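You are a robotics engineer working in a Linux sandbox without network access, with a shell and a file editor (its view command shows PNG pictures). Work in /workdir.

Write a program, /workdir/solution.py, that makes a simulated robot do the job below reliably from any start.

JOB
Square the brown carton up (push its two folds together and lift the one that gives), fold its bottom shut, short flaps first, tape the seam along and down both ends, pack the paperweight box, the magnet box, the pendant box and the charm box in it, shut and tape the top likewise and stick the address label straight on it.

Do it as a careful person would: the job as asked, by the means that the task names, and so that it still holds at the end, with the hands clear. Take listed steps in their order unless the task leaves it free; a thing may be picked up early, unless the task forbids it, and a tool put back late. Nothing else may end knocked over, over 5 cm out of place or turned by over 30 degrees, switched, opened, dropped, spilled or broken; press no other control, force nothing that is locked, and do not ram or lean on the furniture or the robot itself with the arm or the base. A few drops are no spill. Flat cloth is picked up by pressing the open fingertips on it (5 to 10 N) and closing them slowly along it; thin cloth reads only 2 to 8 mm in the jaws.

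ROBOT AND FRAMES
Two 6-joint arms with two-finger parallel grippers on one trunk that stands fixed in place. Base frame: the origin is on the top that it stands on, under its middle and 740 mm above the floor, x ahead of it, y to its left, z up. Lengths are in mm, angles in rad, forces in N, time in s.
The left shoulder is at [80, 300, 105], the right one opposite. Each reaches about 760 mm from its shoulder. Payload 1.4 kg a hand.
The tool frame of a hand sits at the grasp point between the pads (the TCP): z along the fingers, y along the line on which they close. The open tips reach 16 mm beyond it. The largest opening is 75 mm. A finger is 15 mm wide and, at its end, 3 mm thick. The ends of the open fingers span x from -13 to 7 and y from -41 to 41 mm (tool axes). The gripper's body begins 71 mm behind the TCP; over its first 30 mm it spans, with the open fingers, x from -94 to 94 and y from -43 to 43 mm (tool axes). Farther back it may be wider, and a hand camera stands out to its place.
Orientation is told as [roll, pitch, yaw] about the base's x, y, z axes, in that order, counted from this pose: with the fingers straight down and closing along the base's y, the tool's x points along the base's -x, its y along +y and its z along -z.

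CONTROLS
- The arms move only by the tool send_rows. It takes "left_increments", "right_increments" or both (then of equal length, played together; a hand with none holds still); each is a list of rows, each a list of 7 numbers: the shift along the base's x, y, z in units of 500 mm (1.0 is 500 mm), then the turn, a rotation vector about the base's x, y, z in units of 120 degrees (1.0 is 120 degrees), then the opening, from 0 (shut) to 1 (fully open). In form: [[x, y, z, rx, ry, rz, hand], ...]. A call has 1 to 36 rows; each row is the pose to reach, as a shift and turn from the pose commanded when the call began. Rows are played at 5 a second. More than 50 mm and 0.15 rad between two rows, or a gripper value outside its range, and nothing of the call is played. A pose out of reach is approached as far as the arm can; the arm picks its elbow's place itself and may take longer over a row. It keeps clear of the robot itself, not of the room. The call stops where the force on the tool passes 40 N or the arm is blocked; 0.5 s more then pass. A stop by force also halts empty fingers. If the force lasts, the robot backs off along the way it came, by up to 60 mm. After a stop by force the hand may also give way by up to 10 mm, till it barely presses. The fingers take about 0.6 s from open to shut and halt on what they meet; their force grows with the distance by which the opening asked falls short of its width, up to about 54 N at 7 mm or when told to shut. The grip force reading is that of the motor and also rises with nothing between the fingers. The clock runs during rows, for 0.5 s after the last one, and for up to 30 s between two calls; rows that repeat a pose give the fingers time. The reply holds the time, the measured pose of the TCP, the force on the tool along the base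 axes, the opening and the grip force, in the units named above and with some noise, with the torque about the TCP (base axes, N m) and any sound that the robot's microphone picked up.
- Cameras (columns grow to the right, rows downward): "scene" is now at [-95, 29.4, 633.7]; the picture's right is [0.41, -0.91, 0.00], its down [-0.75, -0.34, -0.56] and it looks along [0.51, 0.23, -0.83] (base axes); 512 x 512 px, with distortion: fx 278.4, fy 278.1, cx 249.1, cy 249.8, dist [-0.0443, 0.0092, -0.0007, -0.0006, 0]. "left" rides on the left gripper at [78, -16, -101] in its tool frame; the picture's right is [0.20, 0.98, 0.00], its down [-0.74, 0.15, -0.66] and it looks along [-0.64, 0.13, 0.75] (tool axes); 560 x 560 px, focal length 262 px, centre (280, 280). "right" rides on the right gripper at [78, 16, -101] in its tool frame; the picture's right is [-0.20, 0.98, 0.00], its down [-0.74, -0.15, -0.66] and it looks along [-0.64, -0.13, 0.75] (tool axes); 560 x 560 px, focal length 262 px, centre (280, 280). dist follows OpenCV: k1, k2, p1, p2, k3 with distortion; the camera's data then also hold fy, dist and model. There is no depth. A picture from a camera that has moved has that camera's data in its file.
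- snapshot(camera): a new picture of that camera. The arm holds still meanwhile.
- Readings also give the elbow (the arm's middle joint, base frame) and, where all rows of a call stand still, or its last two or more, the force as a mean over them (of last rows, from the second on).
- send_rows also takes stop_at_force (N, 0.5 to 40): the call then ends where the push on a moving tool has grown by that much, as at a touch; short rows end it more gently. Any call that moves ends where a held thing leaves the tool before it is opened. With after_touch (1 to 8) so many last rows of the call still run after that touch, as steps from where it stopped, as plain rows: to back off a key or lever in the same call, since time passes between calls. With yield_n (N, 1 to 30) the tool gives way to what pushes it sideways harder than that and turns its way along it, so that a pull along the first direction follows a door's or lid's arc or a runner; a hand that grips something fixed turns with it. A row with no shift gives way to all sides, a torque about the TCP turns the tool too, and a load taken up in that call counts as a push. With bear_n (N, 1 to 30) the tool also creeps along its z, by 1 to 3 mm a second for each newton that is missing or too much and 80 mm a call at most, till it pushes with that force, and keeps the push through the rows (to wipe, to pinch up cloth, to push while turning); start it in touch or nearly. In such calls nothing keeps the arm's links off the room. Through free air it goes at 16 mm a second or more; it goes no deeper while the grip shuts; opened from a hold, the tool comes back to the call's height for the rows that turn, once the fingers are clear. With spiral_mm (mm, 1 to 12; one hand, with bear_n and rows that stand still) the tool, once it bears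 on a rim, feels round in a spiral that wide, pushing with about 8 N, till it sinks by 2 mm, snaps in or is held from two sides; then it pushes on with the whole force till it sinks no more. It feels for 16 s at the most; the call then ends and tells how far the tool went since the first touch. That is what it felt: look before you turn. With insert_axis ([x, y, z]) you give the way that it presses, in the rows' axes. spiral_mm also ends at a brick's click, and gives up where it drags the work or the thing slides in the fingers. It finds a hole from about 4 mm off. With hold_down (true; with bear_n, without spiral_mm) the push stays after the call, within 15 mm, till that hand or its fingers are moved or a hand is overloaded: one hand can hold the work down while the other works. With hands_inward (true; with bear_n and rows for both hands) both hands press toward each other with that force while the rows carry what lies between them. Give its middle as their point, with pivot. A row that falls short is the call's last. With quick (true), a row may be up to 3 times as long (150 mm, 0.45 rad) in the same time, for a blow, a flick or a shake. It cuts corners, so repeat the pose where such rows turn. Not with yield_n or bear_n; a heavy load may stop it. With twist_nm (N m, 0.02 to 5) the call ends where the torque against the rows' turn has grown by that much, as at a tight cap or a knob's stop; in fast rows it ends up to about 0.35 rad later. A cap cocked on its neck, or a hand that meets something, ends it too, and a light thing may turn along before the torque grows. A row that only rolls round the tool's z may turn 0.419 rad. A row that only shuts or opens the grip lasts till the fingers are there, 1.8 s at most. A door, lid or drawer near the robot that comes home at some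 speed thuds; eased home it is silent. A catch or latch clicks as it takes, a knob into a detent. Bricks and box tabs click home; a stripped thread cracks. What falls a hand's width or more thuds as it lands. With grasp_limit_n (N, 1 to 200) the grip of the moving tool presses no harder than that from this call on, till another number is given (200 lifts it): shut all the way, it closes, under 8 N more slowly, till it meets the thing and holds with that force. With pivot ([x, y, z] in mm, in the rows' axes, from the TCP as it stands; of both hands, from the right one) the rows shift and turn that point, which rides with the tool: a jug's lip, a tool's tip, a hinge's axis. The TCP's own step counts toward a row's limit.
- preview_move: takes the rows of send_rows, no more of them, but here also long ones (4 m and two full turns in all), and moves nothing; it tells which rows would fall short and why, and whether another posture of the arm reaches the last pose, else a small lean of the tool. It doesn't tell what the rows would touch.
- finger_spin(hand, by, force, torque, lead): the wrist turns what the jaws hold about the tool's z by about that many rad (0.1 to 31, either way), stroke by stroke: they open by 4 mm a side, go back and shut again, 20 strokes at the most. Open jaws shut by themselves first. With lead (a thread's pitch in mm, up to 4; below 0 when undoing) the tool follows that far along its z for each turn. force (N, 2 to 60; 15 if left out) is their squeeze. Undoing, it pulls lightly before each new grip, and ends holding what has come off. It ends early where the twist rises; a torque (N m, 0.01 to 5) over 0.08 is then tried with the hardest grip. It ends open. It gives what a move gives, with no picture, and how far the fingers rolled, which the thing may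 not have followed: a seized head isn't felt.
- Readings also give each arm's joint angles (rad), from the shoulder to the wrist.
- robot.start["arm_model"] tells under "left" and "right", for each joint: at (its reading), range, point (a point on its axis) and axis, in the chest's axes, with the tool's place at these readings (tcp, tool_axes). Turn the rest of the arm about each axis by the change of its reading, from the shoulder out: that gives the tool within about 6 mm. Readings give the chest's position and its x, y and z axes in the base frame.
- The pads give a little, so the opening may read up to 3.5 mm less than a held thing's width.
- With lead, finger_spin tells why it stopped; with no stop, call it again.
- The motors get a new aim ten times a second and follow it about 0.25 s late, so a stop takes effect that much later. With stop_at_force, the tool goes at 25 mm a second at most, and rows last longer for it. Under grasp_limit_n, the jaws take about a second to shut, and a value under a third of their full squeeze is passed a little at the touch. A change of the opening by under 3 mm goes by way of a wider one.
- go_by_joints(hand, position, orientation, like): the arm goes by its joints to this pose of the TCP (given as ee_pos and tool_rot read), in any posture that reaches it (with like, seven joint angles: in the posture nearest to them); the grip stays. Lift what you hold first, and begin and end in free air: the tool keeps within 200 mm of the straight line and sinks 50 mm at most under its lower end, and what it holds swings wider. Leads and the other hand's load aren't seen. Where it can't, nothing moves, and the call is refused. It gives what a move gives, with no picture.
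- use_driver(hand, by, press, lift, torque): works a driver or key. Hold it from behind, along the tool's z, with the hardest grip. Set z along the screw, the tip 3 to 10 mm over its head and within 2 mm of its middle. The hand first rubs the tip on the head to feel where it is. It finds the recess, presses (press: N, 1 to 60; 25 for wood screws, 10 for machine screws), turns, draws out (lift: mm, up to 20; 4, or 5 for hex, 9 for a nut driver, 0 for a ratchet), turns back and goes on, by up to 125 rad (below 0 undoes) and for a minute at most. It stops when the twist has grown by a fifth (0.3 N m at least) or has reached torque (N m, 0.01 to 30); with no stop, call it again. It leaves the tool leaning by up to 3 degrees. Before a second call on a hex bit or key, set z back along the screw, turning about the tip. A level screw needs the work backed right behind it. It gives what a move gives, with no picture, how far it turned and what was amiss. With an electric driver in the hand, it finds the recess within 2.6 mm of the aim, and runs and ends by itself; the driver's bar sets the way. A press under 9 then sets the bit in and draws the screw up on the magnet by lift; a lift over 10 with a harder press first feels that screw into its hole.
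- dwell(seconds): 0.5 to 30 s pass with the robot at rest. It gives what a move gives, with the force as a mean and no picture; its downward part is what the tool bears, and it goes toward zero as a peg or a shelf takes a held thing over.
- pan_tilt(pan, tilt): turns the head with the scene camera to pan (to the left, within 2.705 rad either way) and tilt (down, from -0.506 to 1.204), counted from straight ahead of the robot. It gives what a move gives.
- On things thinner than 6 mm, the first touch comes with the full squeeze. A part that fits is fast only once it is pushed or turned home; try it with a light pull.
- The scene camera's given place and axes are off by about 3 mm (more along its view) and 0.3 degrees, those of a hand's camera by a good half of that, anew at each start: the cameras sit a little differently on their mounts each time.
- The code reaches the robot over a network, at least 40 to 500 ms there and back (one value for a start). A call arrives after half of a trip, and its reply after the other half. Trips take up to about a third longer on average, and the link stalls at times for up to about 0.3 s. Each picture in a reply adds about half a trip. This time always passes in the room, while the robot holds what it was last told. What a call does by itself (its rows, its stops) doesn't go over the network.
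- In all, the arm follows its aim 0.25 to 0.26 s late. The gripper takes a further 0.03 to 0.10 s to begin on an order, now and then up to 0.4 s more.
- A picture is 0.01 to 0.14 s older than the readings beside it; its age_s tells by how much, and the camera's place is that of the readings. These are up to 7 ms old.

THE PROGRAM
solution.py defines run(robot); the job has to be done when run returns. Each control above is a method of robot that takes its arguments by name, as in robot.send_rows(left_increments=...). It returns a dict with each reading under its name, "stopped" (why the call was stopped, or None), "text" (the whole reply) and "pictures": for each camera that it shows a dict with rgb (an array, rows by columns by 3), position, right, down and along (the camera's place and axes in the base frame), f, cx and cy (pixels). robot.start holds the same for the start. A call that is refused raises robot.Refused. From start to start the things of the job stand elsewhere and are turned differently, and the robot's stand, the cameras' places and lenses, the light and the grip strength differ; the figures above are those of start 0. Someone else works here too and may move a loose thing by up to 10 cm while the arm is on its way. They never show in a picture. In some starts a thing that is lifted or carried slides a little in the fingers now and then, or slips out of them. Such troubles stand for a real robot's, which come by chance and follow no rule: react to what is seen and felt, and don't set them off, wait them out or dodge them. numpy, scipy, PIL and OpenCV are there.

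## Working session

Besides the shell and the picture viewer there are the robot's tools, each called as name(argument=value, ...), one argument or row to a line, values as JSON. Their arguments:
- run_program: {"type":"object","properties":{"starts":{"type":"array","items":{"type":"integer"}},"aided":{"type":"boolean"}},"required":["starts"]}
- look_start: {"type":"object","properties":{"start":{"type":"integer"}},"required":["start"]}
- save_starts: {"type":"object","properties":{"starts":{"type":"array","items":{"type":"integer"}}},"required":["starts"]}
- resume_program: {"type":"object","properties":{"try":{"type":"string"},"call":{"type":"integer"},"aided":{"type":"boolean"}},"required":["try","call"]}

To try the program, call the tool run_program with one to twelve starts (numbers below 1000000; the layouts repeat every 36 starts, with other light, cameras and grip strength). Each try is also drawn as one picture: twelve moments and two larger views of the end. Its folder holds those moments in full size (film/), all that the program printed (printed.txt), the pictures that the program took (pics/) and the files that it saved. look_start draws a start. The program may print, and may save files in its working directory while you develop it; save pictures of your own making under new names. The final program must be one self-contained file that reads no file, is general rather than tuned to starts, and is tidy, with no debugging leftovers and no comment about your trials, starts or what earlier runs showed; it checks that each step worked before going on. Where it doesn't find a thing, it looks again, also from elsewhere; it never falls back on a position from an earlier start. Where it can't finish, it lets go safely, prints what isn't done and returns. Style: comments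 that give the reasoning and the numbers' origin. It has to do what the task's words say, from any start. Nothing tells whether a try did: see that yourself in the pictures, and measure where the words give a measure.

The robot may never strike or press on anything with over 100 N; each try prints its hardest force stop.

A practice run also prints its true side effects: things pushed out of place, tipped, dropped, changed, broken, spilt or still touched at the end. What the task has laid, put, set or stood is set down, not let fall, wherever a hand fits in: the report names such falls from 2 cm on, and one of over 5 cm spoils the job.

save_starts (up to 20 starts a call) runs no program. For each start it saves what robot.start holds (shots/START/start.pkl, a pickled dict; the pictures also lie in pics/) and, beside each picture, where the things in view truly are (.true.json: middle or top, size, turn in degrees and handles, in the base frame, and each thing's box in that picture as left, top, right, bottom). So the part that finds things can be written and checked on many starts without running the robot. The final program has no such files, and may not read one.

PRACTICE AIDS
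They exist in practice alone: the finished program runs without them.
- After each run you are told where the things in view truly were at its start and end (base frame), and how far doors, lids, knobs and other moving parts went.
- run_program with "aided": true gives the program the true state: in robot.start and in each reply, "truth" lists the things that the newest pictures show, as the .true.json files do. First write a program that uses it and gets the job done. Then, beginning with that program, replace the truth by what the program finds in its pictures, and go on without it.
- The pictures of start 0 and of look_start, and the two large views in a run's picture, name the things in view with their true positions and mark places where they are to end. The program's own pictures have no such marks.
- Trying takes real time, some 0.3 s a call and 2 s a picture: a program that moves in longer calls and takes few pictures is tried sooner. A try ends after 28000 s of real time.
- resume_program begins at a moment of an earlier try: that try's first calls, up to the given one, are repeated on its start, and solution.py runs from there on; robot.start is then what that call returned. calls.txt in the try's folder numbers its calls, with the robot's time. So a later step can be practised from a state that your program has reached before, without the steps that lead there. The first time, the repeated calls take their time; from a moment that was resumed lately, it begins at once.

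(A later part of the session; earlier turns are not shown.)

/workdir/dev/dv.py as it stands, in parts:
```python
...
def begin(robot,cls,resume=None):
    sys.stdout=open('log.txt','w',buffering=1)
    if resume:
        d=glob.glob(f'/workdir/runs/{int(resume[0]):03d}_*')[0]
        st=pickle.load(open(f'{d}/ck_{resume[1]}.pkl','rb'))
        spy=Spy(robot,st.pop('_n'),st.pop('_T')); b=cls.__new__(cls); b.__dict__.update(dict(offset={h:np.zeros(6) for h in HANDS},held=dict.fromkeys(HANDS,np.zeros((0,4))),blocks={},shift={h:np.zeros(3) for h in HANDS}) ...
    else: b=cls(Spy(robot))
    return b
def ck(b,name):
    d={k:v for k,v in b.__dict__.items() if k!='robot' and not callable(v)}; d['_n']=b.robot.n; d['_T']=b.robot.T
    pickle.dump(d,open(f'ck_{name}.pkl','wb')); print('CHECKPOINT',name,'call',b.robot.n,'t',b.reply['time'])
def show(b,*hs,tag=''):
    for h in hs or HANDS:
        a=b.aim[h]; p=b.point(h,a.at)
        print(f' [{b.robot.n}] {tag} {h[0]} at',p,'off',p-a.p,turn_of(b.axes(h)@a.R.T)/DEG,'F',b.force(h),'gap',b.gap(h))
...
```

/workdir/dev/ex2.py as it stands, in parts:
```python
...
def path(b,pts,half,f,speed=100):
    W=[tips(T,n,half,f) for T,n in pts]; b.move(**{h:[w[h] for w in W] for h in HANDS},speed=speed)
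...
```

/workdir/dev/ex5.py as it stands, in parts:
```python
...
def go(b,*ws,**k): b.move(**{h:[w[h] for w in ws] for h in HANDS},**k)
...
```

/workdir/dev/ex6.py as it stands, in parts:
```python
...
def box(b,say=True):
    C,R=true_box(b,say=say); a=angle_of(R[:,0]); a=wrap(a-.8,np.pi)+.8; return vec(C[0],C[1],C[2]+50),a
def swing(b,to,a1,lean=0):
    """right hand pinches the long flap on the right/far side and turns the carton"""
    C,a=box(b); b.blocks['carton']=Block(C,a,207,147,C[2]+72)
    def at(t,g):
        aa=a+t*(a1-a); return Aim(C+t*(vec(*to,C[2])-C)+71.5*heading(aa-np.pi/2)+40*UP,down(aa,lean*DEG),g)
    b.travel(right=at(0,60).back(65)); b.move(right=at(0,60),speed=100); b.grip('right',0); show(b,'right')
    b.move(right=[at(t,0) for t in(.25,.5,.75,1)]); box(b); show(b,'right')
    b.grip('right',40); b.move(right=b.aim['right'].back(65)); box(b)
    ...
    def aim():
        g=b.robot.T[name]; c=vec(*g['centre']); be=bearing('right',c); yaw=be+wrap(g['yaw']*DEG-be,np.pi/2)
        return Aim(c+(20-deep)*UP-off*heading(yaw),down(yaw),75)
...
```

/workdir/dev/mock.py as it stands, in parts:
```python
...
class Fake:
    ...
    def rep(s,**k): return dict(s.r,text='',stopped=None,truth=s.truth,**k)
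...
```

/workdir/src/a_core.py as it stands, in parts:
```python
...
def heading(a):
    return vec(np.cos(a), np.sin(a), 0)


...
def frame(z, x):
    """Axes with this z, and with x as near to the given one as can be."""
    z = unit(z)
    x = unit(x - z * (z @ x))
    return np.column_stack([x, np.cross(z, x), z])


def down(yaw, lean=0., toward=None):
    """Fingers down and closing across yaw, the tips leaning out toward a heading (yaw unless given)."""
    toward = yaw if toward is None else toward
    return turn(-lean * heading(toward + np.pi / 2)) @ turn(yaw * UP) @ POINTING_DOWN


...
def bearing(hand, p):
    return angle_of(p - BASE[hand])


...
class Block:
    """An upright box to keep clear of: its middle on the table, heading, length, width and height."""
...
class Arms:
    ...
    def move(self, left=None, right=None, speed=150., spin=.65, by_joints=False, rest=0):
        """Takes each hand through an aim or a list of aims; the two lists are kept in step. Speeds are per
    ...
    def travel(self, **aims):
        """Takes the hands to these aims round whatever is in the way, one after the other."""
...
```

resume_program(
  try="061_start13",
  call=225,
  aided=true,
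)

```text
start 13: the program ran to its end; ended at 440 s after 88 calls; force stops 0; side effects: none; picture: runs/070_start13/film.png
truly, at the start (base frame, mm): brown carton middle [247.0, -187.0, 2.0], turned 98.0 degrees; paperweight box middle [182.0, -502.0, 28.0], turned -129.0 degrees; brown carton inside top [292.0, -181.0, 74.0], turned 98.0 degrees; magnet box middle [115.0, -576.0, 28.0], turned -137.0 degrees; pendant box middle [257.0, -568.0, 28.0], turned -134.0 degrees; charm box middle [190.0, -643.0, 28.0], turned -126.0 degrees; address label middle [277.0, 312.0, 75.0], turned 121.0 degrees; brown carton left bottom flap middle [333.0, -205.0, 8.0], turned to 0.0 degrees (shut 90.0, open 0.0); label feeder middle [254.0, 299.0, 38.0], turned 121.0 degrees; brown carton front bottom flap middle [333.0, -175.0, 2.0], turned to 0.0 degrees (shut 90.0, open 0.0); brown carton left wall middle [252.0, -217.0, 8.0], turned to 2.0 degrees (shut 90.0, open 0.0); brown carton left top flap middle [170.0, -229.0, 8.0], turned to 0.0 degrees (shut 90.0, open 0.0); brown carton front top flap middle [162.0, -199.0, 2.0], turned to 0.0 degrees (shut 90.0, open 0.0); red tape gun middle [208.0, 115.0, 29.0], turned -175.0 degrees; brown carton back bottom flap middle [313.0, -37.0, 11.0], turned to 0.0 degrees (shut 90.0, open 0.0); brown carton back wall middle [228.0, -49.0, 11.0], turned to 178.0 degrees (shut 90.0, open 0.0)
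truly, at the end (base frame, mm): brown carton middle [216.0, 16.0, 52.0], turned 57.0 degrees; paperweight box middle [273.0, 31.0, 27.0], turned -123.0 degrees; brown carton inside top [276.0, -23.0, 8.0], turned 57.0 degrees; magnet box middle [242.0, -14.0, 27.0], turned -123.0 degrees; pendant box middle [336.0, -2.0, 27.0], turned 59.0 degrees; charm box middle [306.0, -50.0, 26.0], turned 58.0 degrees; address label middle [277.0, 312.0, 75.0], turned 121.0 degrees; brown carton back top flap middle [338.0, -60.0, 139.0], turned to 0.1 degrees (shut 90.0, open 0.0); brown carton front top flap middle [217.0, 16.0, 139.0], turned to 0.9 degrees (shut 90.0, open 0.0); brown carton left top flap middle [222.0, -106.0, 135.0], turned to 0.9 degrees (shut 90.0, open 0.0); brown carton right top flap middle [333.0, 63.0, 135.0], turned to 0.0 degrees (shut 90.0, open 0.0); brown carton back wall middle [338.0, -60.0, 52.0], turned to 91.6 degrees (shut 90.0, open 0.0); brown carton left wall middle [221.0, -107.0, 52.0], turned to 88.4 degrees (shut 90.0, open 0.0); brown carton right wall middle [333.0, 63.0, 52.0], turned to 88.4 degrees (shut 90.0, open 0.0); label feeder middle [254.0, 299.0, 38.0], turned 121.0 degrees; brown carton left bottom flap middle [240.0, -76.0, 6.0], turned to 89.8 degrees (shut 90.0, open 0.0)
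truly, parts that move: brown carton left bottom flap turns from 90 (shut) to 0 (open) degrees: 0 at the start, 0 to 89.9 on the way, 89.8 at the end; brown carton front bottom flap turns from 90 (shut) to 0 (open) degrees: 0 at the start, 0 to 90.3 on the way, 90.2 at the end; brown carton left wall turns from 90 (shut) to 0 (open) degrees: 2 at the start, 2 to 88.4 on the way, 88.4 at the end; brown carton left top flap turns from 90 (shut) to 0 (open) degrees: 0 at the start, 0 to 0.9 on the way, 0.9 at the end; brown carton front top flap turns from 90 (shut) to 0 (open) degrees: 0 at the start, 0 to 1.4 on the way, 0.9 at the end; brown carton back bottom flap turns from 90 (shut) to 0 (open) degrees: 0 at the start, 0 to 90.3 on the way, 90.1 at the end; brown carton back wall turns from 90 (shut) to 0 (open) degrees: 178 at the start, 91.6 to 178 on the way, 91.6 at the end; brown carton right bottom flap turns from 90 (shut) to 0 (open) degrees: 90 at the start, 89.8 to 90 on the way, 89.8 at the end
```

```bash
cd /workdir && cat runs/070*/log.txt | cut -c1-170
```

```text
 [225]  l at [311.1  88.8  85.5] off [ 1.6 -1.2  0.5] [0.1 0.  0.2] F [ 1.  -1.5 -2.9] gap 40.0
 [225]  r at [ 319.  -120.    80.5] off [-1.5  0.  -4.5] [-0.4  0.7 -0.4] F [-0.8  2.  -2.7] gap 39.8
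dict_keys(['feeder', 'goods', 'carton', 'gun'])
   BOX [316. -15.  52.] ex [-100.   -3.   -0.] ez [ -0.  -0. 100.] th 88 bb=90 fb=90 rb=90
 [231]  r at [319.8 -87.  147.4] off [ 1.5 -0.1  5.1] [ 3.1 -4.4  0.1] F [ 0.9 -0.1  2.5] gap 2.8
   BOX [278. -23.  58.] ex [-55. -83.  -1.] ez [  5.  -5. 100.] th 88 bb=90 bt=4 lb=90 rb=90
 [233]  r at [341.8 -65.  148.1] off [-18.8  -7.1   5.8] [ 5.2 -3.3 -1.4] F [0.8 1.6 4. ] gap 2.8
   BOX [277. -22.  52.] ex [-55. -83.  -0.] ez [ -0.  -0. 100.] th 88 bb=90 rb=90
CHECKPOINT swung call 236 t 323.7
 [240]  r at [ 177.3 -497.8   39.3] off [ 1.6 -0.9  4.3] [-0.4 -0.6  0. ] F [1.2 0.  1.2] gap 74.9
 [241]  r at [ 175.8 -496.    34. ] off [1.5 0.  3.3] [-0.3 -0.5 -0.1] F [-0.2 -0.9  0.8] gap 74.9
 [242]  r at [ 175.6 -495.9   33.5] off [1.4 0.2 2.9] [-0.3 -0.4 -0. ] F [-0.3  0.3  2.1] gap 53.3
 [243]  r at [ 175.2 -494.2  114.8] off [ 1.   1.8 -5.9] [ 1.   0.5 -0.1] F [-1.4  1.  -3.1] gap 53.3
   BOX [277. -22.  52.] ex [-55. -83.  -0.] ez [ -0.  -0. 100.] th 88 rb=90
     paperweight box in box [ 23.  27. 108.] yaw 0 tilt 1 tip [ 24.  35. 113.] F [1.5 0.6 1. ]
     paperweight box in box [20. 33. 26.] yaw -1 tilt 6 tip [  2.  32. 200.] F [-1.4  0.1 -1.6]
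 [257]  r at [ 110.9 -571.9   39.6] off [ 1.4 -1.8  4.6] [-0.7 -0.3 -0. ] F [-1.  -0.2  1.4] gap 75.0
 [258]  r at [ 109.6 -568.8   34.1] off [ 1.4 -0.4  3.7] [-0.4 -0.2  0. ] F [0.1 0.3 1.4] gap 75.0
 [259]  r at [ 109.7 -568.5   33.4] off [ 1.5 -0.1  3. ] [-0.2 -0.2 -0.1] F [ 0.3 -0.8  1.7] gap 51.7
 [260]  r at [ 110.1 -567.2  115.5] off [ 1.9  1.2 -4.9] [ 0.7  0.1 -0.1] F [ 0.9 -1.3 -1.5] gap 51.7
   BOX [277. -22.  52.] ex [-55. -83.   0.] ez [  0.   0. 100.] th 88 rb=90
     magnet box in box [-44.  30. 103.] yaw -1 tilt 1 tip [-43.  38. 107.] F [3.8 2.2 1.2]
     magnet box in box [-43.  35.  45.] yaw -1 tilt 1 tip [-42.  43.  49.] F [-1.9 -0.3 -0.6]
     magnet box in box [-12.  34.  42.] yaw 0 tilt 1 tip [-11.  43.  45.] F [-1.8 -2.8 -1.7]
     magnet box in box [-13.  34.  27.] yaw 0 tilt 1 tip [-9. 44. 46.] F [-0.8 -3.  -1.7]
     magnet box in box [-13.  34.  27.] yaw 0 tilt 1 tip [  1.  31. 199.] F [-1.2 -1.3 -3.4]
 [276]  r at [ 250.3 -564.    40.3] off [-1.  -1.6  5.3] [-0.5 -0.1 -0.2] F [-0.2 -0.4  0.8] gap 75.2
 [277]  r at [ 250.9 -562.9   34.2] off [-1.3 -2.   4.5] [-0.5 -0.  -0. ] F [-1.8  1.6  0.8] gap 75.2
 [278]  r at [ 250.8 -562.9   33.6] off [-1.4 -2.   3.9] [-0.5 -0.1 -0.1] F [ 0.2 -0.3  1.8] gap 51.6
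 [279]  r at [ 250.1 -560.7  109.5] off [ -2.1   0.2 -10.2] [ 0.8  0.9 -0.2] F [-0.7  0.7 -2.7] gap 51.6
   BOX [277. -22.  52.] ex [-55. -84.   0.] ez [  0.   0. 100.] th 88 bb=90 rb=90
     pendant box in box [ 23. -28. 110.] yaw 0 tilt 2 tip [ 24. -38. 114.] F [-2.8 -2.  -0.4]
     pendant box in box [ 25. -36.  46.] yaw -1 tilt 2 tip [ 26. -45.  50.] F [-0.4  0.8  1.2]
     pendant box in box [ 23. -37.  26.] yaw -1 tilt 6 tip [ 26. -45.  50.] F [0.5 0.5 0.9]
     pendant box in box [ 23. -37.  26.] yaw -1 tilt 6 tip [  2. -31. 202.] F [1.8 1.2 1.8]
 [293]  r at [ 183.7 -639.6   41.2] off [ 0.1 -1.3  6.2] [-0.7 -0.5  0.2] F [-0.2 -0.1  0.8] gap 72.7
 [294]  r at [ 183.5 -638.9   34.6] off [ 0.1 -1.9  5.7] [-0.5 -0.5  0.2] F [ 0.3 -1.2  1.3] gap 72.7
 [295]  r at [ 183.3 -638.3   34.3] off [-0.1 -1.3  5.4] [-0.3 -0.5  0.2] F [-1.1  1.8  2. ] gap 51.8
 [296]  r at [ 182.9 -636.2  110. ] off [-0.5  0.8 -8.8] [-0.5 -0.5  0. ] F [-0.8  1.  -3.6] gap 51.8
   BOX [277. -22.  52.] ex [-55. -84.   0.] ez [  0.   0. 100.] th 88 bb=90 rb=90
     charm box in box [-43. -30. 103.] yaw 0 tilt 2 tip [-42. -40. 107.] F [0.3 1.5 0.3]
     charm box in box [-42. -37.  46.] yaw 0 tilt 3 tip [-42. -45.  50.] F [-0.9  0.1  1.3]
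     charm box in box [ -9. -39.  42.] yaw 0 tilt 3 tip [ -8. -46.  45.] F [-1.3 -2.8 -1.9]
     charm box in box [ -8. -40.  26.] yaw 1 tilt 4 tip [ -8. -46.  45.] F [-1.9 -1.7 -1.8]
     charm box in box [ -8. -40.  26.] yaw 1 tilt 4 tip [  0. -30. 198.] F [-0.2 -0.6 -3.4]
   BOX [277. -22.  52.] ex [-55. -84.   0.] ez [  0.   0. 100.] th 88 lb=90
     paperweight box in box [42. 32. 27.] yaw 0 tilt 0 tip [  1. -30. 198.] F [-0.2 -0.6 -3.4]
     magnet box in box [-13.  34.  27.] yaw 0 tilt 2 tip [  1. -30. 198.] F [-0.2 -0.6 -3.4]
     pendant box in box [ 49. -38.  27.] yaw 2 tilt 0 tip [  1. -30. 198.] F [-0.2 -0.6 -3.4]
     charm box in box [ -7. -40.  26.] yaw 1 tilt 4 tip [  1. -30. 198.] F [-0.2 -0.6 -3.4]
CHECKPOINT packed call 313 t 437.9
```

View /workdir/runs/070_start13/film.png

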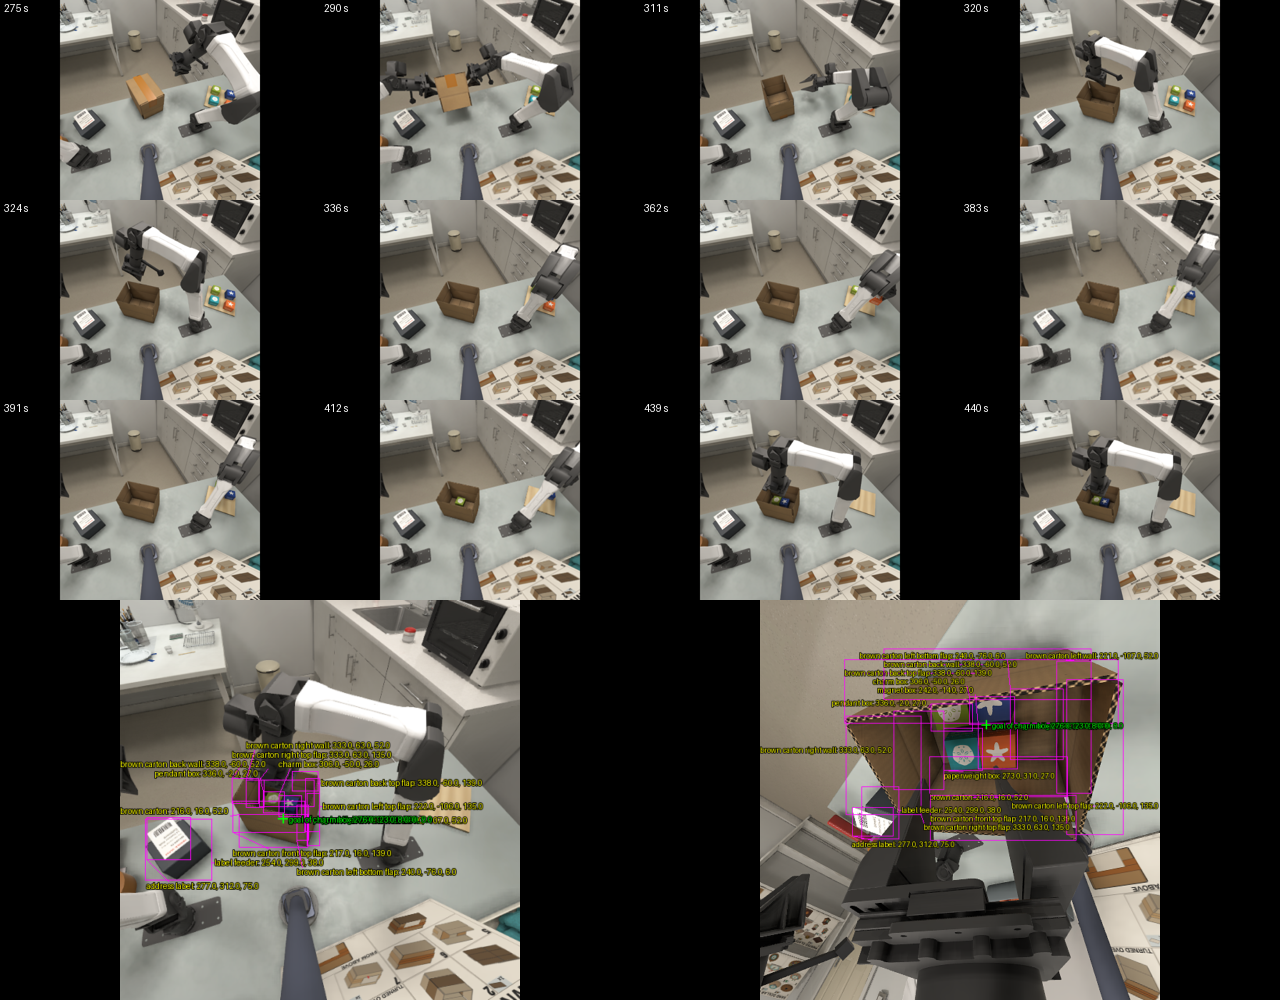

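```bash
cd /workdir
cat >> dev/ex6.py <<'EOF'
def fold_aim(h,C,out,half,zh,phi,f,off,rho,inw,fw,along):
    t=np.cross(UP,out); t=t*np.sign(t@heading(bearing(h,C)-(25*DEG if h=='right' else -25*DEG))); p=phi*DEG
    face=np.cos(p)*out+np.sin(p)*UP; P=C+half*out+zh*UP+rho*(-np.sin(p)*out+np.cos(p)*UP)+(4+off)*face+along*t
    return Aim(P,frame(-UP-out*np.tan(inw*DEG)+t*np.tan(fw*DEG),-t),0,-f*face)
def shorts2(b):
    C,a=box(b); e=heading(a); b.blocks['carton']=Block(C,a,207,147,C[2]+72)
    def at(phi,f=0,off=0,far=140):
        W={}
        for h,s in zip(HANDS,(1,-1)):
            p=min(phi,far) if h=='left' else phi
            W[h]=fold_aim(h,C,s*e,101.5,-3,p,f,off,np.interp(p,(0,90,150),(55,50,45)),np.interp(p,(0,90,135,170),(30,18,0,-10)),0,-np.interp(p,(0,90),(10,24)))
        return W
    b.travel(**at(0,0,22)); go(b,at(0,0),at(20,2),at(45,2.5),at(70,2.5),at(90,2.5),at(115,2.5),speed=70); rep(b)
    go(b,at(140,3),speed=70); rep(b); show(b); go(b,at(155,3),at(172,3),speed=70); rep(b); show(b)
    go(b,at(140),at(100),at(70),at(30,0,30)); box(b)
def longs3(b):
    C,a=box(b); e,n=heading(a),heading(a+np.pi/2); b.blocks['carton']=Block(C,a,207,147,C[2]+72)
    def at(h,phi,f=0,off=0): return fold_aim(h,C,n if h=='left' else -n,71.5,0,phi,f,off,52,np.interp(phi,(0,90),(50,42)),10 if h=='right' else 0,0)
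    H=Aim(C+55*e+18*n-4*UP,down(a),0,-2*UP)
    b.travel(left=H.but(85*UP,push=0*X),right=at('right',0,0,25)); b.move(left=H,speed=70); rep(b); show(b)
    b.move(right=[at('right',0),at('right',20,1.5),at('right',45,2)],speed=70); rep(b)
    b.move(left=[H.but(40*UP+5*n,push=0*X),H.but(100*UP+5*n,push=0*X)]); rep(b)
    b.travel(left=at('left',0,0,25)); rep(b)
    b.move(left=[at('left',0),at('left',20,1.5),at('left',45,2)],speed=70); rep(b)
    go(b,*[{h:at(h,p,f) for h in HANDS} for p,f in((70,4.5),(92,7))],speed=70); rep(b); show(b)
    go(b,*[{h:at(h,p,0,o) for h in HANDS} for p,o in((85,0),(60,0),(30,30))],speed=80); box(b)
EOF
cat > solution.py <<'EOF'
import sys; sys.path.insert(0,'/workdir/dev')
from ex6 import *
@guard
def run(robot):
    b=begin(robot,Arms,(70,'packed')); T=b.robot.T
    shorts2(b); ck(b,'shorts')
    b.move(left=b.aim['left'].but(40*UP+60*Y))
    swing(b,(300,-40),18*DEG,25); ck(b,'swung')
    longs3(b); ck(b,'longs')
EOF
python3 dev/mock.py "box=(277,-22,52,57)" 2>&1 | tail -3
```

```text
 [334]  r at [305.5 -39.9  80.9] off [ 12.3  -7.3 -23.3] [-0.1 -7.6  1.6] F [-0.2 -0.6 -3.4] gap 0.0
CHECKPOINT longs call 335 t 487.9
```

resume_program(
  try="070_start13",
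  call=313,
  aided=true,
)

```text
start 13: the program ran to its end; ended at 494 s after 38 calls; force stops 0; side effects: none; picture: runs/071_start13/film.png
truly, at the start (base frame, mm): brown carton middle [247.0, -187.0, 2.0], turned 98.0 degrees; paperweight box middle [182.0, -502.0, 28.0], turned -129.0 degrees; brown carton inside top [292.0, -181.0, 74.0], turned 98.0 degrees; magnet box middle [115.0, -576.0, 28.0], turned -137.0 degrees; pendant box middle [257.0, -568.0, 28.0], turned -134.0 degrees; charm box middle [190.0, -643.0, 28.0], turned -126.0 degrees; address label middle [277.0, 312.0, 75.0], turned 121.0 degrees; brown carton left bottom flap middle [333.0, -205.0, 8.0], turned to 0.0 degrees (shut 90.0, open 0.0); label feeder middle [254.0, 299.0, 38.0], turned 121.0 degrees; brown carton front bottom flap middle [333.0, -175.0, 2.0], turned to 0.0 degrees (shut 90.0, open 0.0); brown carton left wall middle [252.0, -217.0, 8.0], turned to 2.0 degrees (shut 90.0, open 0.0); brown carton left top flap middle [170.0, -229.0, 8.0], turned to 0.0 degrees (shut 90.0, open 0.0); brown carton front top flap middle [162.0, -199.0, 2.0], turned to 0.0 degrees (shut 90.0, open 0.0); red tape gun middle [208.0, 115.0, 29.0], turned -175.0 degrees; brown carton back bottom flap middle [313.0, -37.0, 11.0], turned to 0.0 degrees (shut 90.0, open 0.0); brown carton back wall middle [228.0, -49.0, 11.0], turned to 178.0 degrees (shut 90.0, open 0.0)
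truly, at the end (base frame, mm): brown carton middle [284.0, 72.0, 52.0], turned 8.0 degrees; paperweight box middle [333.0, 40.0, 27.0], turned -172.0 degrees; magnet box middle [278.0, 33.0, 26.0], turned -172.0 degrees; pendant box middle [349.0, -31.0, 27.0], turned 10.0 degrees; charm box middle [294.0, -40.0, 25.0], turned 9.0 degrees; address label middle [277.0, 312.0, 75.0], turned 121.0 degrees; brown carton front top flap middle [284.0, 72.0, 139.0], turned to 0.2 degrees (shut 90.0, open 0.0); brown carton back top flap middle [308.0, -69.0, 139.0], turned to 1.4 degrees (shut 90.0, open 0.0); brown carton left top flap middle [231.0, -8.0, 102.0], turned to 86.1 degrees (shut 90.0, open 0.0); brown carton right top flap middle [369.0, 11.0, 121.0], turned to 53.3 degrees (shut 90.0, open 0.0); brown carton back wall middle [308.0, -70.0, 52.0], turned to 91.7 degrees (shut 90.0, open 0.0); brown carton left wall middle [195.0, -14.0, 52.0], turned to 88.3 degrees (shut 90.0, open 0.0); brown carton front bottom flap middle [289.0, 36.0, 2.0], turned to 90.0 degrees (shut 90.0, open 0.0); brown carton right wall middle [397.0, 15.0, 52.0], turned to 88.3 degrees (shut 90.0, open 0.0); brown carton right bottom flap middle [362.0, 9.0, 5.0], turned to 89.7 degrees (shut 90.0, open 0.0); label feeder middle [254.0, 299.0, 38.0], turned 121.0 degrees
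truly, parts that move: brown carton left bottom flap turns from 90 (shut) to 0 (open) degrees: 0 at the start, 0 to 89.8 on the way, 89.7 at the end; brown carton front bottom flap turns from 90 (shut) to 0 (open) degrees: 0 at the start, 0 to 90.2 on the way, 90 at the end; brown carton left wall turns from 90 (shut) to 0 (open) degrees: 2 at the start, 2 to 88.4 on the way, 88.3 at the end; brown carton left top flap turns from 90 (shut) to 0 (open) degrees: 0 at the start, 0 to 161.8 on the way, 86.1 at the end; brown carton front top flap turns from 90 (shut) to 0 (open) degrees: 0 at the start, 0 to 6.8 on the way, 0.2 at the end; brown carton back bottom flap turns from 90 (shut) to 0 (open) degrees: 0 at the start, 0 to 90.2 on the way, 90.1 at the end; brown carton back wall turns from 90 (shut) to 0 (open) degrees: 178 at the start, 91.6 to 178 on the way, 91.7 at the end; brown carton back top flap turns from 90 (shut) to 0 (open) degrees: -0.1 at the start, -2.8 to 8 on the way, 1.4 at the end
```

```bash
cd /workdir && cat runs/071*/log.txt | cut -c1-170
```

```text
   BOX [277. -22.  52.] ex [-55. -84.   0.] ez [  0.   0. 100.] th 88 lb=90
   BOX [277. -22.  52.] ex [-55. -84.   0.] ez [ -0.   0. 100.] th 88 fb=90 lb=90 lt=112 rb=90 rt=86
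    tips in box [-54. -16.  47.] [ 65. -20.  31.] F [ 1.9 -1.   9.5] [ 0.8 -1.8  3. ]
   BOX [277. -22.  52.] ex [-55. -84.   0.] ez [ -0.   0. 100.] th 88 bt=-3 fb=90 lb=90 lt=136 rb=90 rt=97
    tips in box [-66. -12.  40.] [ 74. -21.  16.] F [-1.9 -2.5 14. ] [-0.1 -1.   1.4]
 [320]  l at [302.6  40.3  92.4] off [ 7.7 -8.6 25.6] [-4.1 -3.   1.1] F [-1.9 -2.5 14. ] gap 0.1
 [320]  r at [219.1 -71.5  68.8] off [ 0.1 -5.2  2. ] [-0.4 -0.3  0.2] F [-0.1 -1.   1.4] gap 0.2
   BOX [277. -22.  52.] ex [-55. -84.   0.] ez [ -0.   0. 100.] th 88 bt=-3 fb=90 lb=90 lt=162 rb=90 rt=97
    tips in box [-66. -12.  40.] [ 88. -21.   5.] F [-0.5 -1.5 13.2] [1.9 0.8 1.5]
 [322]  l at [302.5  40.2  92.3] off [ 7.6 -8.6 25.5] [-4.2 -3.1  1. ] F [-0.5 -1.5 13.2] gap 0.1
 [322]  r at [211.3 -83.5  57.2] off [4.6 1.5 1.9] [ 1.  -1.1  0.2] F [1.9 0.8 1.5] gap 0.2
   BOX [277. -22.  52.] ex [-55. -84.   0.] ez [  0.   0. 100.] th 88 lb=90 lt=86 rb=90 rt=53
CHECKPOINT shorts call 324 t 456.9
   BOX [277. -22.  52.] ex [-55. -84.   0.] ez [  0.   0. 100.] th 88 fb=90 lb=90 lt=86 rt=53
 [329]  r at [337.4 -61.3 147.1] off [ 0.6 -0.6  4.8] [ 0.7 -0.4  0.1] F [1.6 0.1 2.7] gap 2.4
   BOX [300. -40.  52.] ex [-94. -34.   0.] ez [  0.   0. 100.] th 88 lb=90 lt=86 rb=90 rt=53
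 [331]  r at [ 324.9 -107.   147. ] off [2.8 1.  4.7] [-0.1 -0.4  1.5] F [2.5 0.6 3. ] gap 2.7
   BOX [300. -40.  52.] ex [-94. -34.   0.] ez [  0.   0. 100.] th 88 fb=90 lb=90 lt=86 rt=53
CHECKPOINT swung call 334 t 471.2
   BOX [300. -40.  52.] ex [-94. -34.   0.] ez [  0.   0. 100.] th 88 fb=90 lb=90 lt=86 rt=53
   BOX [301. -40.  52.] ex [-94. -34.   0.] ez [  0.   0. 100.] th 88 fb=90 lb=90 lt=86 rb=90 rt=82
    tips in box [-53. -19.  52.] [ -1. 101. 105.] F [ 2.2 -3.8  3.7] [-0.3  1.1  1.1]
 [339]  l at [343.5  -4.1 104.1] off [-2.5  0.1  5.8] [-3.  -2.9 -0.2] F [ 2.2 -3.8  3.7] gap 0.1
 [339]  r at [ 336.1 -134.5  157.1] off [ 1.2 -0.2  2.8] [-0.4 -1.3  0. ] F [-0.3  1.1  1.1] gap 0.2
   BOX [296. -12.  52.] ex [-98. -18.   0.] ez [  0.   0. 100.] th 88 bt=8 fb=90 lb=90 lt=86 rb=90 rt=84
    tips in box [-49.  -5.  50.] [-3. 67. 93.] F [ 0.1 -0.3  2.7] [ 2.2 -3.7  3.1]
   BOX [295.  -6.  52.] ex [-98. -19.   0.] ez [  0.   0. 100.] th 88 bt=3 lb=90 lt=86 rb=90 rt=58
    tips in box [-51.   2. 136.] [-3. 71. 93.] F [-3.   2.5 -3.9] [ 1.8 -2.1  2.7]
   BOX [295.  -6.  52.] ex [-98. -18.  -0.] ez [ -0.  -0. 100.] th 88 bt=3 fb=90 ft=2 lt=86 rb=90 rt=57
    tips in box [ 11. -60. 117.] [-4. 72. 93.] F [2.  2.  5.2] [ 1.7 -1.6  1.7]
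   BOX [295.  -5.  52.] ex [-98. -18.   0.] ez [  0.  -0. 100.] th 88 bt=2 fb=90 lb=90 lt=86 rt=53
    tips in box [ 8. -2. 92.] [-4. 72. 93.] F [-3.1  3.   0.4] [ 2.1 -0.6  1.2]
   BOX [296.   2.  52.] ex [-99. -14.   0.] ez [  0.   0. 100.] th 88 ft=7 lb=90 lt=86 rb=90 rt=53
    tips in box [ 2. 19. 76.] [-2. 75. 33.] F [-3.9  7.8 17.1] [ 0.6 -0.3  1.9]
 [349]  l at [297.1 -17.7 128.1] off [ 3.3  4.1 23.7] [-1.1 -2.9 -0. ] F [-3.9  7.8 17.1] gap 0.1
 [349]  r at [308.6 -72.1  85.7] off [  1.5 -13.9 -18.8] [-4.7 -0.3  0. ] F [ 0.6 -0.3  1.9] gap 0.2
   BOX [296.   1.  52.] ex [-99. -14.   0.] ez [  0.   0. 100.] th 88 fb=90 lb=90 lt=86 rt=53
CHECKPOINT longs call 351 t 493.9
```

```bash
cd /workdir
sed -i 's/-np.interp(p,(0,90),(10,24))/-np.interp(p,(0,70),(15,36))/' dev/ex6.py
cat >> dev/ex6.py <<'EOF'
def longs3(b):
    C,a=box(b); e,n=heading(a),heading(a+np.pi/2); b.blocks['carton']=Block(C,a,207,147,C[2]+72)
    def at(h,phi,f=0,off=0): return fold_aim(h,C,n if h=='left' else -n,71.5,0,phi,f,off,52,np.interp(phi,(0,90),(50,42)),10 if h=='right' else 0,0)
    H=Aim(C+62*e+48*n-7*UP,down(a),50,-2*UP)
    b.travel(left=H.but(100*UP+22*n,push=0*X),right=at('right',0,0,25)); b.move(left=[H.but(50*UP+16*n,push=0*X),H.but(10*n),H],speed=70); rep(b); show(b)
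    b.move(right=[at('right',0),at('right',20,1.5),at('right',45,2)],left=[H,H.but(push=-2*UP-1.5*n)],speed=70); rep(b)
    b.move(right=[at('right',70,4),at('right',92,7)],left=H,speed=70); rep(b); show(b)
    b.move(left=[H.but(30*UP+15*n,push=0*X),H.but(100*UP+22*n,push=0*X)]); rep(b)
    b.travel(left=at('left',0,0,25)); rep(b)
    b.move(left=[at('left',0),at('left',20,1.5),at('left',45,2),at('left',70,4),at('left',92,7)],speed=70); rep(b); show(b)
    go(b,*[{h:at(h,p,0,o) for h in HANDS} for p,o in((85,0),(60,0),(30,30))],speed=80); box(b)
EOF
python3 dev/mock.py "box=(277,-22,52,57)" 2>&1 | tail -1
```

```text
(no output)
```

resume_program(
  try="070_start13",
  call=313,
  aided=true,
)

```text
start 13: the program ran to its end; ended at 495 s after 38 calls; force stops 0; side effects: none; picture: runs/072_start13/film.png
truly, at the start (base frame, mm): brown carton middle [247.0, -187.0, 2.0], turned 98.0 degrees; paperweight box middle [182.0, -502.0, 28.0], turned -129.0 degrees; brown carton inside top [292.0, -181.0, 74.0], turned 98.0 degrees; magnet box middle [115.0, -576.0, 28.0], turned -137.0 degrees; pendant box middle [257.0, -568.0, 28.0], turned -134.0 degrees; charm box middle [190.0, -643.0, 28.0], turned -126.0 degrees; address label middle [277.0, 312.0, 75.0], turned 121.0 degrees; brown carton left bottom flap middle [333.0, -205.0, 8.0], turned to 0.0 degrees (shut 90.0, open 0.0); label feeder middle [254.0, 299.0, 38.0], turned 121.0 degrees; brown carton front bottom flap middle [333.0, -175.0, 2.0], turned to 0.0 degrees (shut 90.0, open 0.0); brown carton left wall middle [252.0, -217.0, 8.0], turned to 2.0 degrees (shut 90.0, open 0.0); brown carton left top flap middle [170.0, -229.0, 8.0], turned to 0.0 degrees (shut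 90.0, open 0.0); brown carton front top flap middle [162.0, -199.0, 2.0], turned to 0.0 degrees (shut 90.0, open 0.0); red tape gun middle [208.0, 115.0, 29.0], turned -175.0 degrees; brown carton back bottom flap middle [313.0, -37.0, 11.0], turned to 0.0 degrees (shut 90.0, open 0.0); brown carton back wall middle [228.0, -49.0, 11.0], turned to 178.0 degrees (shut 90.0, open 0.0)
truly, at the end (base frame, mm): brown carton middle [282.0, 22.0, 52.0], turned 16.0 degrees; pendant box middle [360.0, -70.0, 27.0], turned 18.0 degrees; charm box middle [306.0, -87.0, 26.0], turned 17.0 degrees; address label middle [277.0, 312.0, 75.0], turned 121.0 degrees; brown carton front top flap middle [288.0, -2.0, 129.0], turned to 44.4 degrees (shut 90.0, open 0.0); brown carton back top flap middle [317.0, -88.0, 126.0], turned to 49.9 degrees (shut 90.0, open 0.0); brown carton back wall middle [325.0, -115.0, 52.0], turned to 91.6 degrees (shut 90.0, open 0.0); brown carton left top flap middle [239.0, -63.0, 101.0], turned to 87.7 degrees (shut 90.0, open 0.0); brown carton right top flap middle [367.0, -29.0, 100.0], turned to 88.0 degrees (shut 90.0, open 0.0); brown carton left wall middle [205.0, -74.0, 52.0], turned to 88.4 degrees (shut 90.0, open 0.0); brown carton right wall middle [401.0, -18.0, 52.0], turned to 88.4 degrees (shut 90.0, open 0.0); label feeder middle [254.0, 299.0, 38.0], turned 121.0 degrees
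truly, parts that move: brown carton left bottom flap turns from 90 (shut) to 0 (open) degrees: 0 at the start, 0 to 89.8 on the way, 89.7 at the end; brown carton front bottom flap turns from 90 (shut) to 0 (open) degrees: 0 at the start, 0 to 90.2 on the way, 90 at the end; brown carton left wall turns from 90 (shut) to 0 (open) degrees: 2 at the start, 2 to 88.4 on the way, 88.4 at the end; brown carton left top flap turns from 90 (shut) to 0 (open) degrees: 0 at the start, 0 to 163.1 on the way, 87.7 at the end; brown carton front top flap turns from 90 (shut) to 0 (open) degrees: 0 at the start, 0 to 86.5 on the way, 44.4 at the end; brown carton back bottom flap turns from 90 (shut) to 0 (open) degrees: 0 at the start, 0 to 0 on the way, 0 at the end; brown carton back wall turns from 90 (shut) to 0 (open) degrees: 178 at the start, 91.6 to 178 on the way, 91.6 at the end; brown carton back top flap turns from 90 (shut) to 0 (open) degrees: 0.1 at the start, 0.1 to 90.2 on the way, 49.9 at the end
```

```bash
cd /workdir && cat runs/072*/log.txt | cut -c1-170 | sed 's/ez \[[^]]*\] th//; s/[flrb]b=90//g'
```

```text
   BOX [277. -22.  52.] ex [-55. -84.   0.]  88 
   BOX [277. -22.  52.] ex [-55. -84.   0.]  88   lt=112  rt=97
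    tips in box [-50. -24.  39.] [ 65. -31.  31.] F [ 1.  -3.4  4.1] [-0.6 -3.7  2.9]
   BOX [277. -21.  52.] ex [-55. -84.   0.]  88   lt=136  rt=121
    tips in box [-59. -25.  22.] [ 74. -32.  17.] F [-0.3 -2.3  3.2] [ 0.2 -1.2  2.1]
 [320]  l at [288.2  42.1  73.9] off [  3.3 -13.3   7.1] [-3.9 -1.2 -0.1] F [-0.3 -2.3  3.2] gap 0.0
 [320]  r at [209.9 -65.8  68.9] off [ 1.  -6.   2.1] [-0.6 -0.7  0.4] F [ 0.2 -1.2  2.1] gap 0.3
   BOX [277. -21.  52.] ex [-55. -84.   0.]  88   lt=163  rt=121
    tips in box [-60. -26.  20.] [ 89. -33.   5.] F [-1.7 -3.1  2.7] [ 0.7 -1.6  0.2]
 [322]  l at [288.2  42.7  72.8] off [  3.4 -12.7   6. ] [-3.6 -1.1 -0.1] F [-1.7 -3.1  2.7] gap 0.0
 [322]  r at [200.4 -77.6  57.4] off [3.7 0.8 2.1] [ 1.1 -1.1  0.1] F [ 0.7 -1.6  0.2] gap 0.3
   BOX [277. -21.  52.] ex [-55. -83.   0.]  88  lt=86  rt=67
CHECKPOINT shorts call 324 t 456.8
   BOX [277. -21.  52.] ex [-55. -83.   0.]  88   lt=86 rt=67
 [329]  r at [337.  -61.6 146.8] off [ 0.4 -1.2  4.5] [ 0.4 -0.4  0. ] F [-0.9 -0.8  2. ] gap 2.9
   BOX [300. -44.  52.] ex [-94. -35.   0.]  88  lt=86  rt=67
 [331]  r at [ 323.9 -110.6  146.5] off [ 1.8 -2.6  4.2] [-1.  -0.5  1.6] F [ 2.9 -0.7  3.7] gap 2.9
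   BOX [300. -45.  52.] ex [-94. -35.   0.]  88   lt=86 rt=67
CHECKPOINT swung call 334 t 470.9
   BOX [300. -45.  52.] ex [-94. -35.   0.]  88   lt=86 rt=67
   BOX [300. -46.  52.] ex [-94. -34.  -0.]  88   lt=86  rt=90
    tips in box [-60. -59.  44.] [ -0.  99. 105.] F [-4.2  4.3 -1. ] [-1.2 -0.2  0.6]
 [339]  l at [336.7  30.4  96.1] off [-4.4  8.4  0.8] [ 0.4 -0.1 -0.3] F [-4.2  4.3 -1. ] gap 50.0
 [339]  r at [ 334.6 -139.4  157.2] off [-0.2 -0.7  2.9] [-0.5 -1.1 -0.2] F [-1.2 -0.2  0.6] gap 0.0
   BOX [297. -34.  52.] ex [-97. -25.  -0.]  88 bt=20  lt=86  rt=91
    tips in box [-57. -49.  43.] [-1. 55. 95.] F [-2.1  2.9  0.5] [ 4.3 -5.5  6.5]
   BOX [297. -34.  52.] ex [-97. -25.  -0.]  88 bt=77  lt=88  rt=91
    tips in box [-57. -49.  43.] [-2. 26. 59.] F [-0.4 -0.1  1.8] [-0.1  2.1  6.8]
 [343]  l at [339.8  27.9  95.4] off [-1.3  5.8  0.1] [ 0.3 -0.9 -0.1] F [-0.4 -0.1  1.8] gap 50.4
 [343]  r at [305.7 -58.5 111.7] off [-0.8  4.2  7.2] [2.  0.2 0.4] F [-0.1  2.1  6.8] gap 0.0
   BOX [297. -34.  52.] ex [-97. -25.   0.]  88 bt=78  lt=88  rt=89
    tips in box [-55. -63. 136.] [-2. 26. 59.] F [-2.9  0.5 -4.2] [0.3 2.1 6.6]
   BOX [297. -34.  52.] ex [-97. -25.   0.]  88 bt=78  lt=88  rt=89
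    tips in box [  9. -89. 103.] [-2. 26. 59.] F [ 2.9 -2.3  3. ] [0.7 1.9 6.6]
   BOX [303. -46.  52.] ex [-96. -28.  -0.]  88 bt=90  ft=86  lt=90  rt=90
    tips in box [ 10. -24.  52.] [-1. 23. 49.] F [ 1.4 -1.4  6.5] [-0.4 -0.5  6.5]
 [349]  l at [286.4 -25.5 104.4] off [-6.6  0.8 -0.1] [ 0.1  1.2 -1. ] F [ 1.4 -1.4  6.5] gap 0.0
 [349]  r at [310.3 -67.7 101.6] off [ 3.8 -5.  -2.9] [-2.  -1.  -0.5] F [-0.4 -0.5  6.5] gap 0.0
   BOX [303. -46.  52.] ex [-96. -27.   0.]  88 bt=50  ft=44  lt=88  rt=88
CHECKPOINT longs call 351 t 494.9
```

```bash
cd /workdir
ls runs/067*/ ; for r in 056 058 060 067; do echo "--- $r"; cat runs/${r}_*/solution.py 2>/dev/null | tail -n +5 | cut -c1-260; done
```

```text
calls.txt
ck_taped.pkl
film
film.png
log.txt
pics
printed.txt
solution.py
--- 056
    b=begin(robot,Arms,(53,'wall'))
    C,a=upright(b); e,n=heading(a),heading(a+np.pi/2); C=C+2.5*UP; M=np.column_stack([e,n,UP])
    G=lambda x,z,beta,f=0*X:gun_at(C+x*e+z*UP,a,beta,f)
    def now(): return ((b.point('left',b.aim['left'].at)-C)@M).round()
    # wall: same as the failed run, but in small steps
    b.move(left=G(-116,-50,100,6*e),right=holder(C,a,back=2.5),speed=50,rest=3); print(now()); gun_rep(b)
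    for z in (-42,-34,-26,-18): b.move(left=G(-117,z,100,6*e),speed=40); print(z,now(),heard(b))
    b.move(left=G(-117,-12,100),right=holder(C,a)); print(now()); b.move(left=[G(-119,24,100),G(-100,24,100),G(-98,18,100,7*UP*-1)],speed=50); print(now(),heard(b)); gun_rep(b)
    b.move(left=G(-75,18,95,-7*UP),speed=40); print(now(),heard(b))
    H=holder(C,a); b.move(right=[H.but(30*UP,push=0*X),H.but(70*UP-130*n,push=0*X)])
    b.move(left=G(-55,18,70,-7*UP),speed=60); print(now(),heard(b)); gun_rep(b); ck(b,'ontop')
    b.move(left=[G(-55,22,70),G(-25,22,60)],speed=60); print('gap',now(),heard(b)); gun_rep(b)
    b.move(left=[G(-25,18,60,-7*UP),G(-5,18,55,-7*UP)],speed=60); print(now(),heard(b)); gun_rep(b)
    for x,f in((15,5),(35,4),(55,3),(75,2)):
        b.move(left=[b.aim['left'].but(push=-f*UP),G(x,16,55,-f*UP)],speed=40); print(f,now(),heard(b)); gun_rep(b)
--- 058
    b=begin(robot,Arms,(56,'ontop'))
    C,a=upright(b); e,n=heading(a),heading(a+np.pi/2); C=C+2.5*UP; M=np.column_stack([e,n,UP])
    G=lambda x,z,beta,f=0*X:gun_at(C+x*e+z*UP,a,beta,f,vec(190,37,-2))
    def now(): return ((b.point('left',b.aim['left'].at)-C)@M).round()
    b.move(left=G(45,12,55,-8*UP),speed=60); print(now(),heard(b)); gun_rep(b)
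    H=Aim(C-55*e-25*n,down(a+75*DEG,30*DEG),30,-12*UP)
    b.move(right=[H.but(50*UP-100*n,push=0*X),H.but(30*UP,push=0*X)],by_joints=True); b.move(right=H,speed=60); show(b,'right')
    b.move(left=G(93,12,50,-8*UP),speed=50); print(now(),heard(b)); gun_rep(b)
    b.move(left=[G(93,22,50),G(128,20,45),G(128,-12,35)],speed=60); print('round',now(),heard(b)); gun_rep(b); ck(b,'round')
    b.move(left=G(116,-12,33,-7*e),speed=50,rest=2); print('press',now(),heard(b)); gun_rep(b); x=now()[0]
    for z in (-25,-40,-55):
        b.move(left=G(x,z,28,-7*e),speed=40); print(z,now(),heard(b))
    gun_rep(b); ck(b,'down')
    for be in (35,42,50):
        b.move(left=G(x,-55,be,-6*e),speed=40); print('beta',be,now(),heard(b)); gun_rep(b)
--- 060
    b=begin(robot,Arms,(58,'round'))
    C,a=upright(b); e,n=heading(a),heading(a+np.pi/2); C=C+2.5*UP; M=np.column_stack([e,n,UP])
    G=lambda x,z,beta,f=0*X:gun_at(C+x*e+z*UP,a,beta,f,vec(190,37,-2))
    def now(): return ((b.point('left',b.aim['left'].at)-C)@M).round()
    H=b.aim['right']
    b.move(left=G(130,-36,33),speed=50); print(now(),heard(b)); z=now()[2]
    b.move(left=G(116,z-3,33,-9*e),right=H.but(push=-16*UP+4*e),speed=50,rest=2); print('press',now(),heard(b)); gun_rep(b); x=now()[0]
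    for z in (-40,-50,-60,-70,-80):
        b.move(left=G(x,z,30,-10*e),speed=40); print(z,now(),heard(b),b.force('left'))
    gun_rep(b); ck(b,'down'); z=now()[2]
    for be in (42,48,54):
        b.move(left=G(x,z,be,-6*e),speed=40); print('beta',be,now(),heard(b))
        if 'snap' in str(heard(b)): break
    b.move(left=G(x,z,45),right=H); b.move(left=[G(x+25,z,45),G(x+25,50,60)]); print(heard(b)); gun_rep(b)
    b.move(right=[H.but(30*UP,push=0*X),H.but(70*UP-130*n,push=0*X)]); 
    A=b.gun_home; b.blocks['carton']=Block(C,a,207,147,C[2]); b.travel(left=A.but(130*UP,gap=0)); b.move(left=A.but(gap=0),speed=80); b.load['left']=None; b.held['left']=np.zeros((0,4)); b.grip('left',60); b.move(left=A.but(110*UP))
    tr(b,'gun'); true_box(b); ck(b,'taped')
--- 067
    b=begin(robot,Arms,(58,'round'))
    C,a=upright(b); e,n=heading(a),heading(a+np.pi/2); C=C+2.5*UP; M=np.column_stack([e,n,UP])
    G=lambda x,z,beta,f=0*X:gun_at(C+x*e+z*UP,a,beta,f,vec(190,37,14))
    def now(): return ((b.point('left',b.aim['left'].at)-C)@M).round()
    H=b.aim['right']
    b.move(left=G(130,-34,33),speed=50); print(now(),heard(b)); z=now()[2]
    b.move(left=G(112,z-3,30,-7*e),right=H.but(push=-15*UP+3*e),speed=50,rest=2); print('press',now(),heard(b)); gun_rep(b); x=now()[0]
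    for z in (-50,-65,-88):
        b.move(left=G(x,z,28,-7*e),speed=40); print(z,now(),heard(b),b.force('left'))
    gun_rep(b); z=now()[2]
    for be in (42,48,54):
        b.move(left=G(x,z,be,-6*e),speed=40); print('beta',be,now(),heard(b))
        if 'snap' in str(heard(b)): break
    H=H.but(push=-12*UP)
    b.move(left=G(x,z,45),right=H); b.move(left=[G(x+25,z,45),G(x+25,50,60)]); print(heard(b)); gun_rep(b)
    b.move(right=[H.but(30*UP,push=0*X),H.but(70*UP-130*n,push=0*X)]); 
    A=b.gun_home; b.blocks['carton']=Block(C,a,207,147,C[2]); b.travel(left=A.but(130*UP,gap=0)); b.move(left=A.but(gap=0),speed=80); b.load['left']=None; b.held['left']=np.zeros((0,4)); b.grip('left',60); b.move(left=A.but(110*UP))
    b.blocks['gun']=Block((221,494),0,310,125,60); ck(b,'taped')
    tr(b,'feeder','label'); print(b.robot.T['label feeder'],b.robot.T['address label'])
    u=heading(121*DEG); P=Aim(vec(254,299,20)-85*u,down(0,25*DEG,100*DEG),60)
    b.travel(left=P.but(100*UP)); b.move(left=P); snap(b,'left')
    for f in (2,5,8,12):
        b.move(left=P.but(27*u,push=f*u),speed=40); show(b,'left'); tr(b,'feeder')
        if norm(vec(*b.robot.T['label feeder']['centre'])-vec(254,299,38))>5: break
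    b.move(left=P,speed=40); b.move(left=P.but(110*UP))
```

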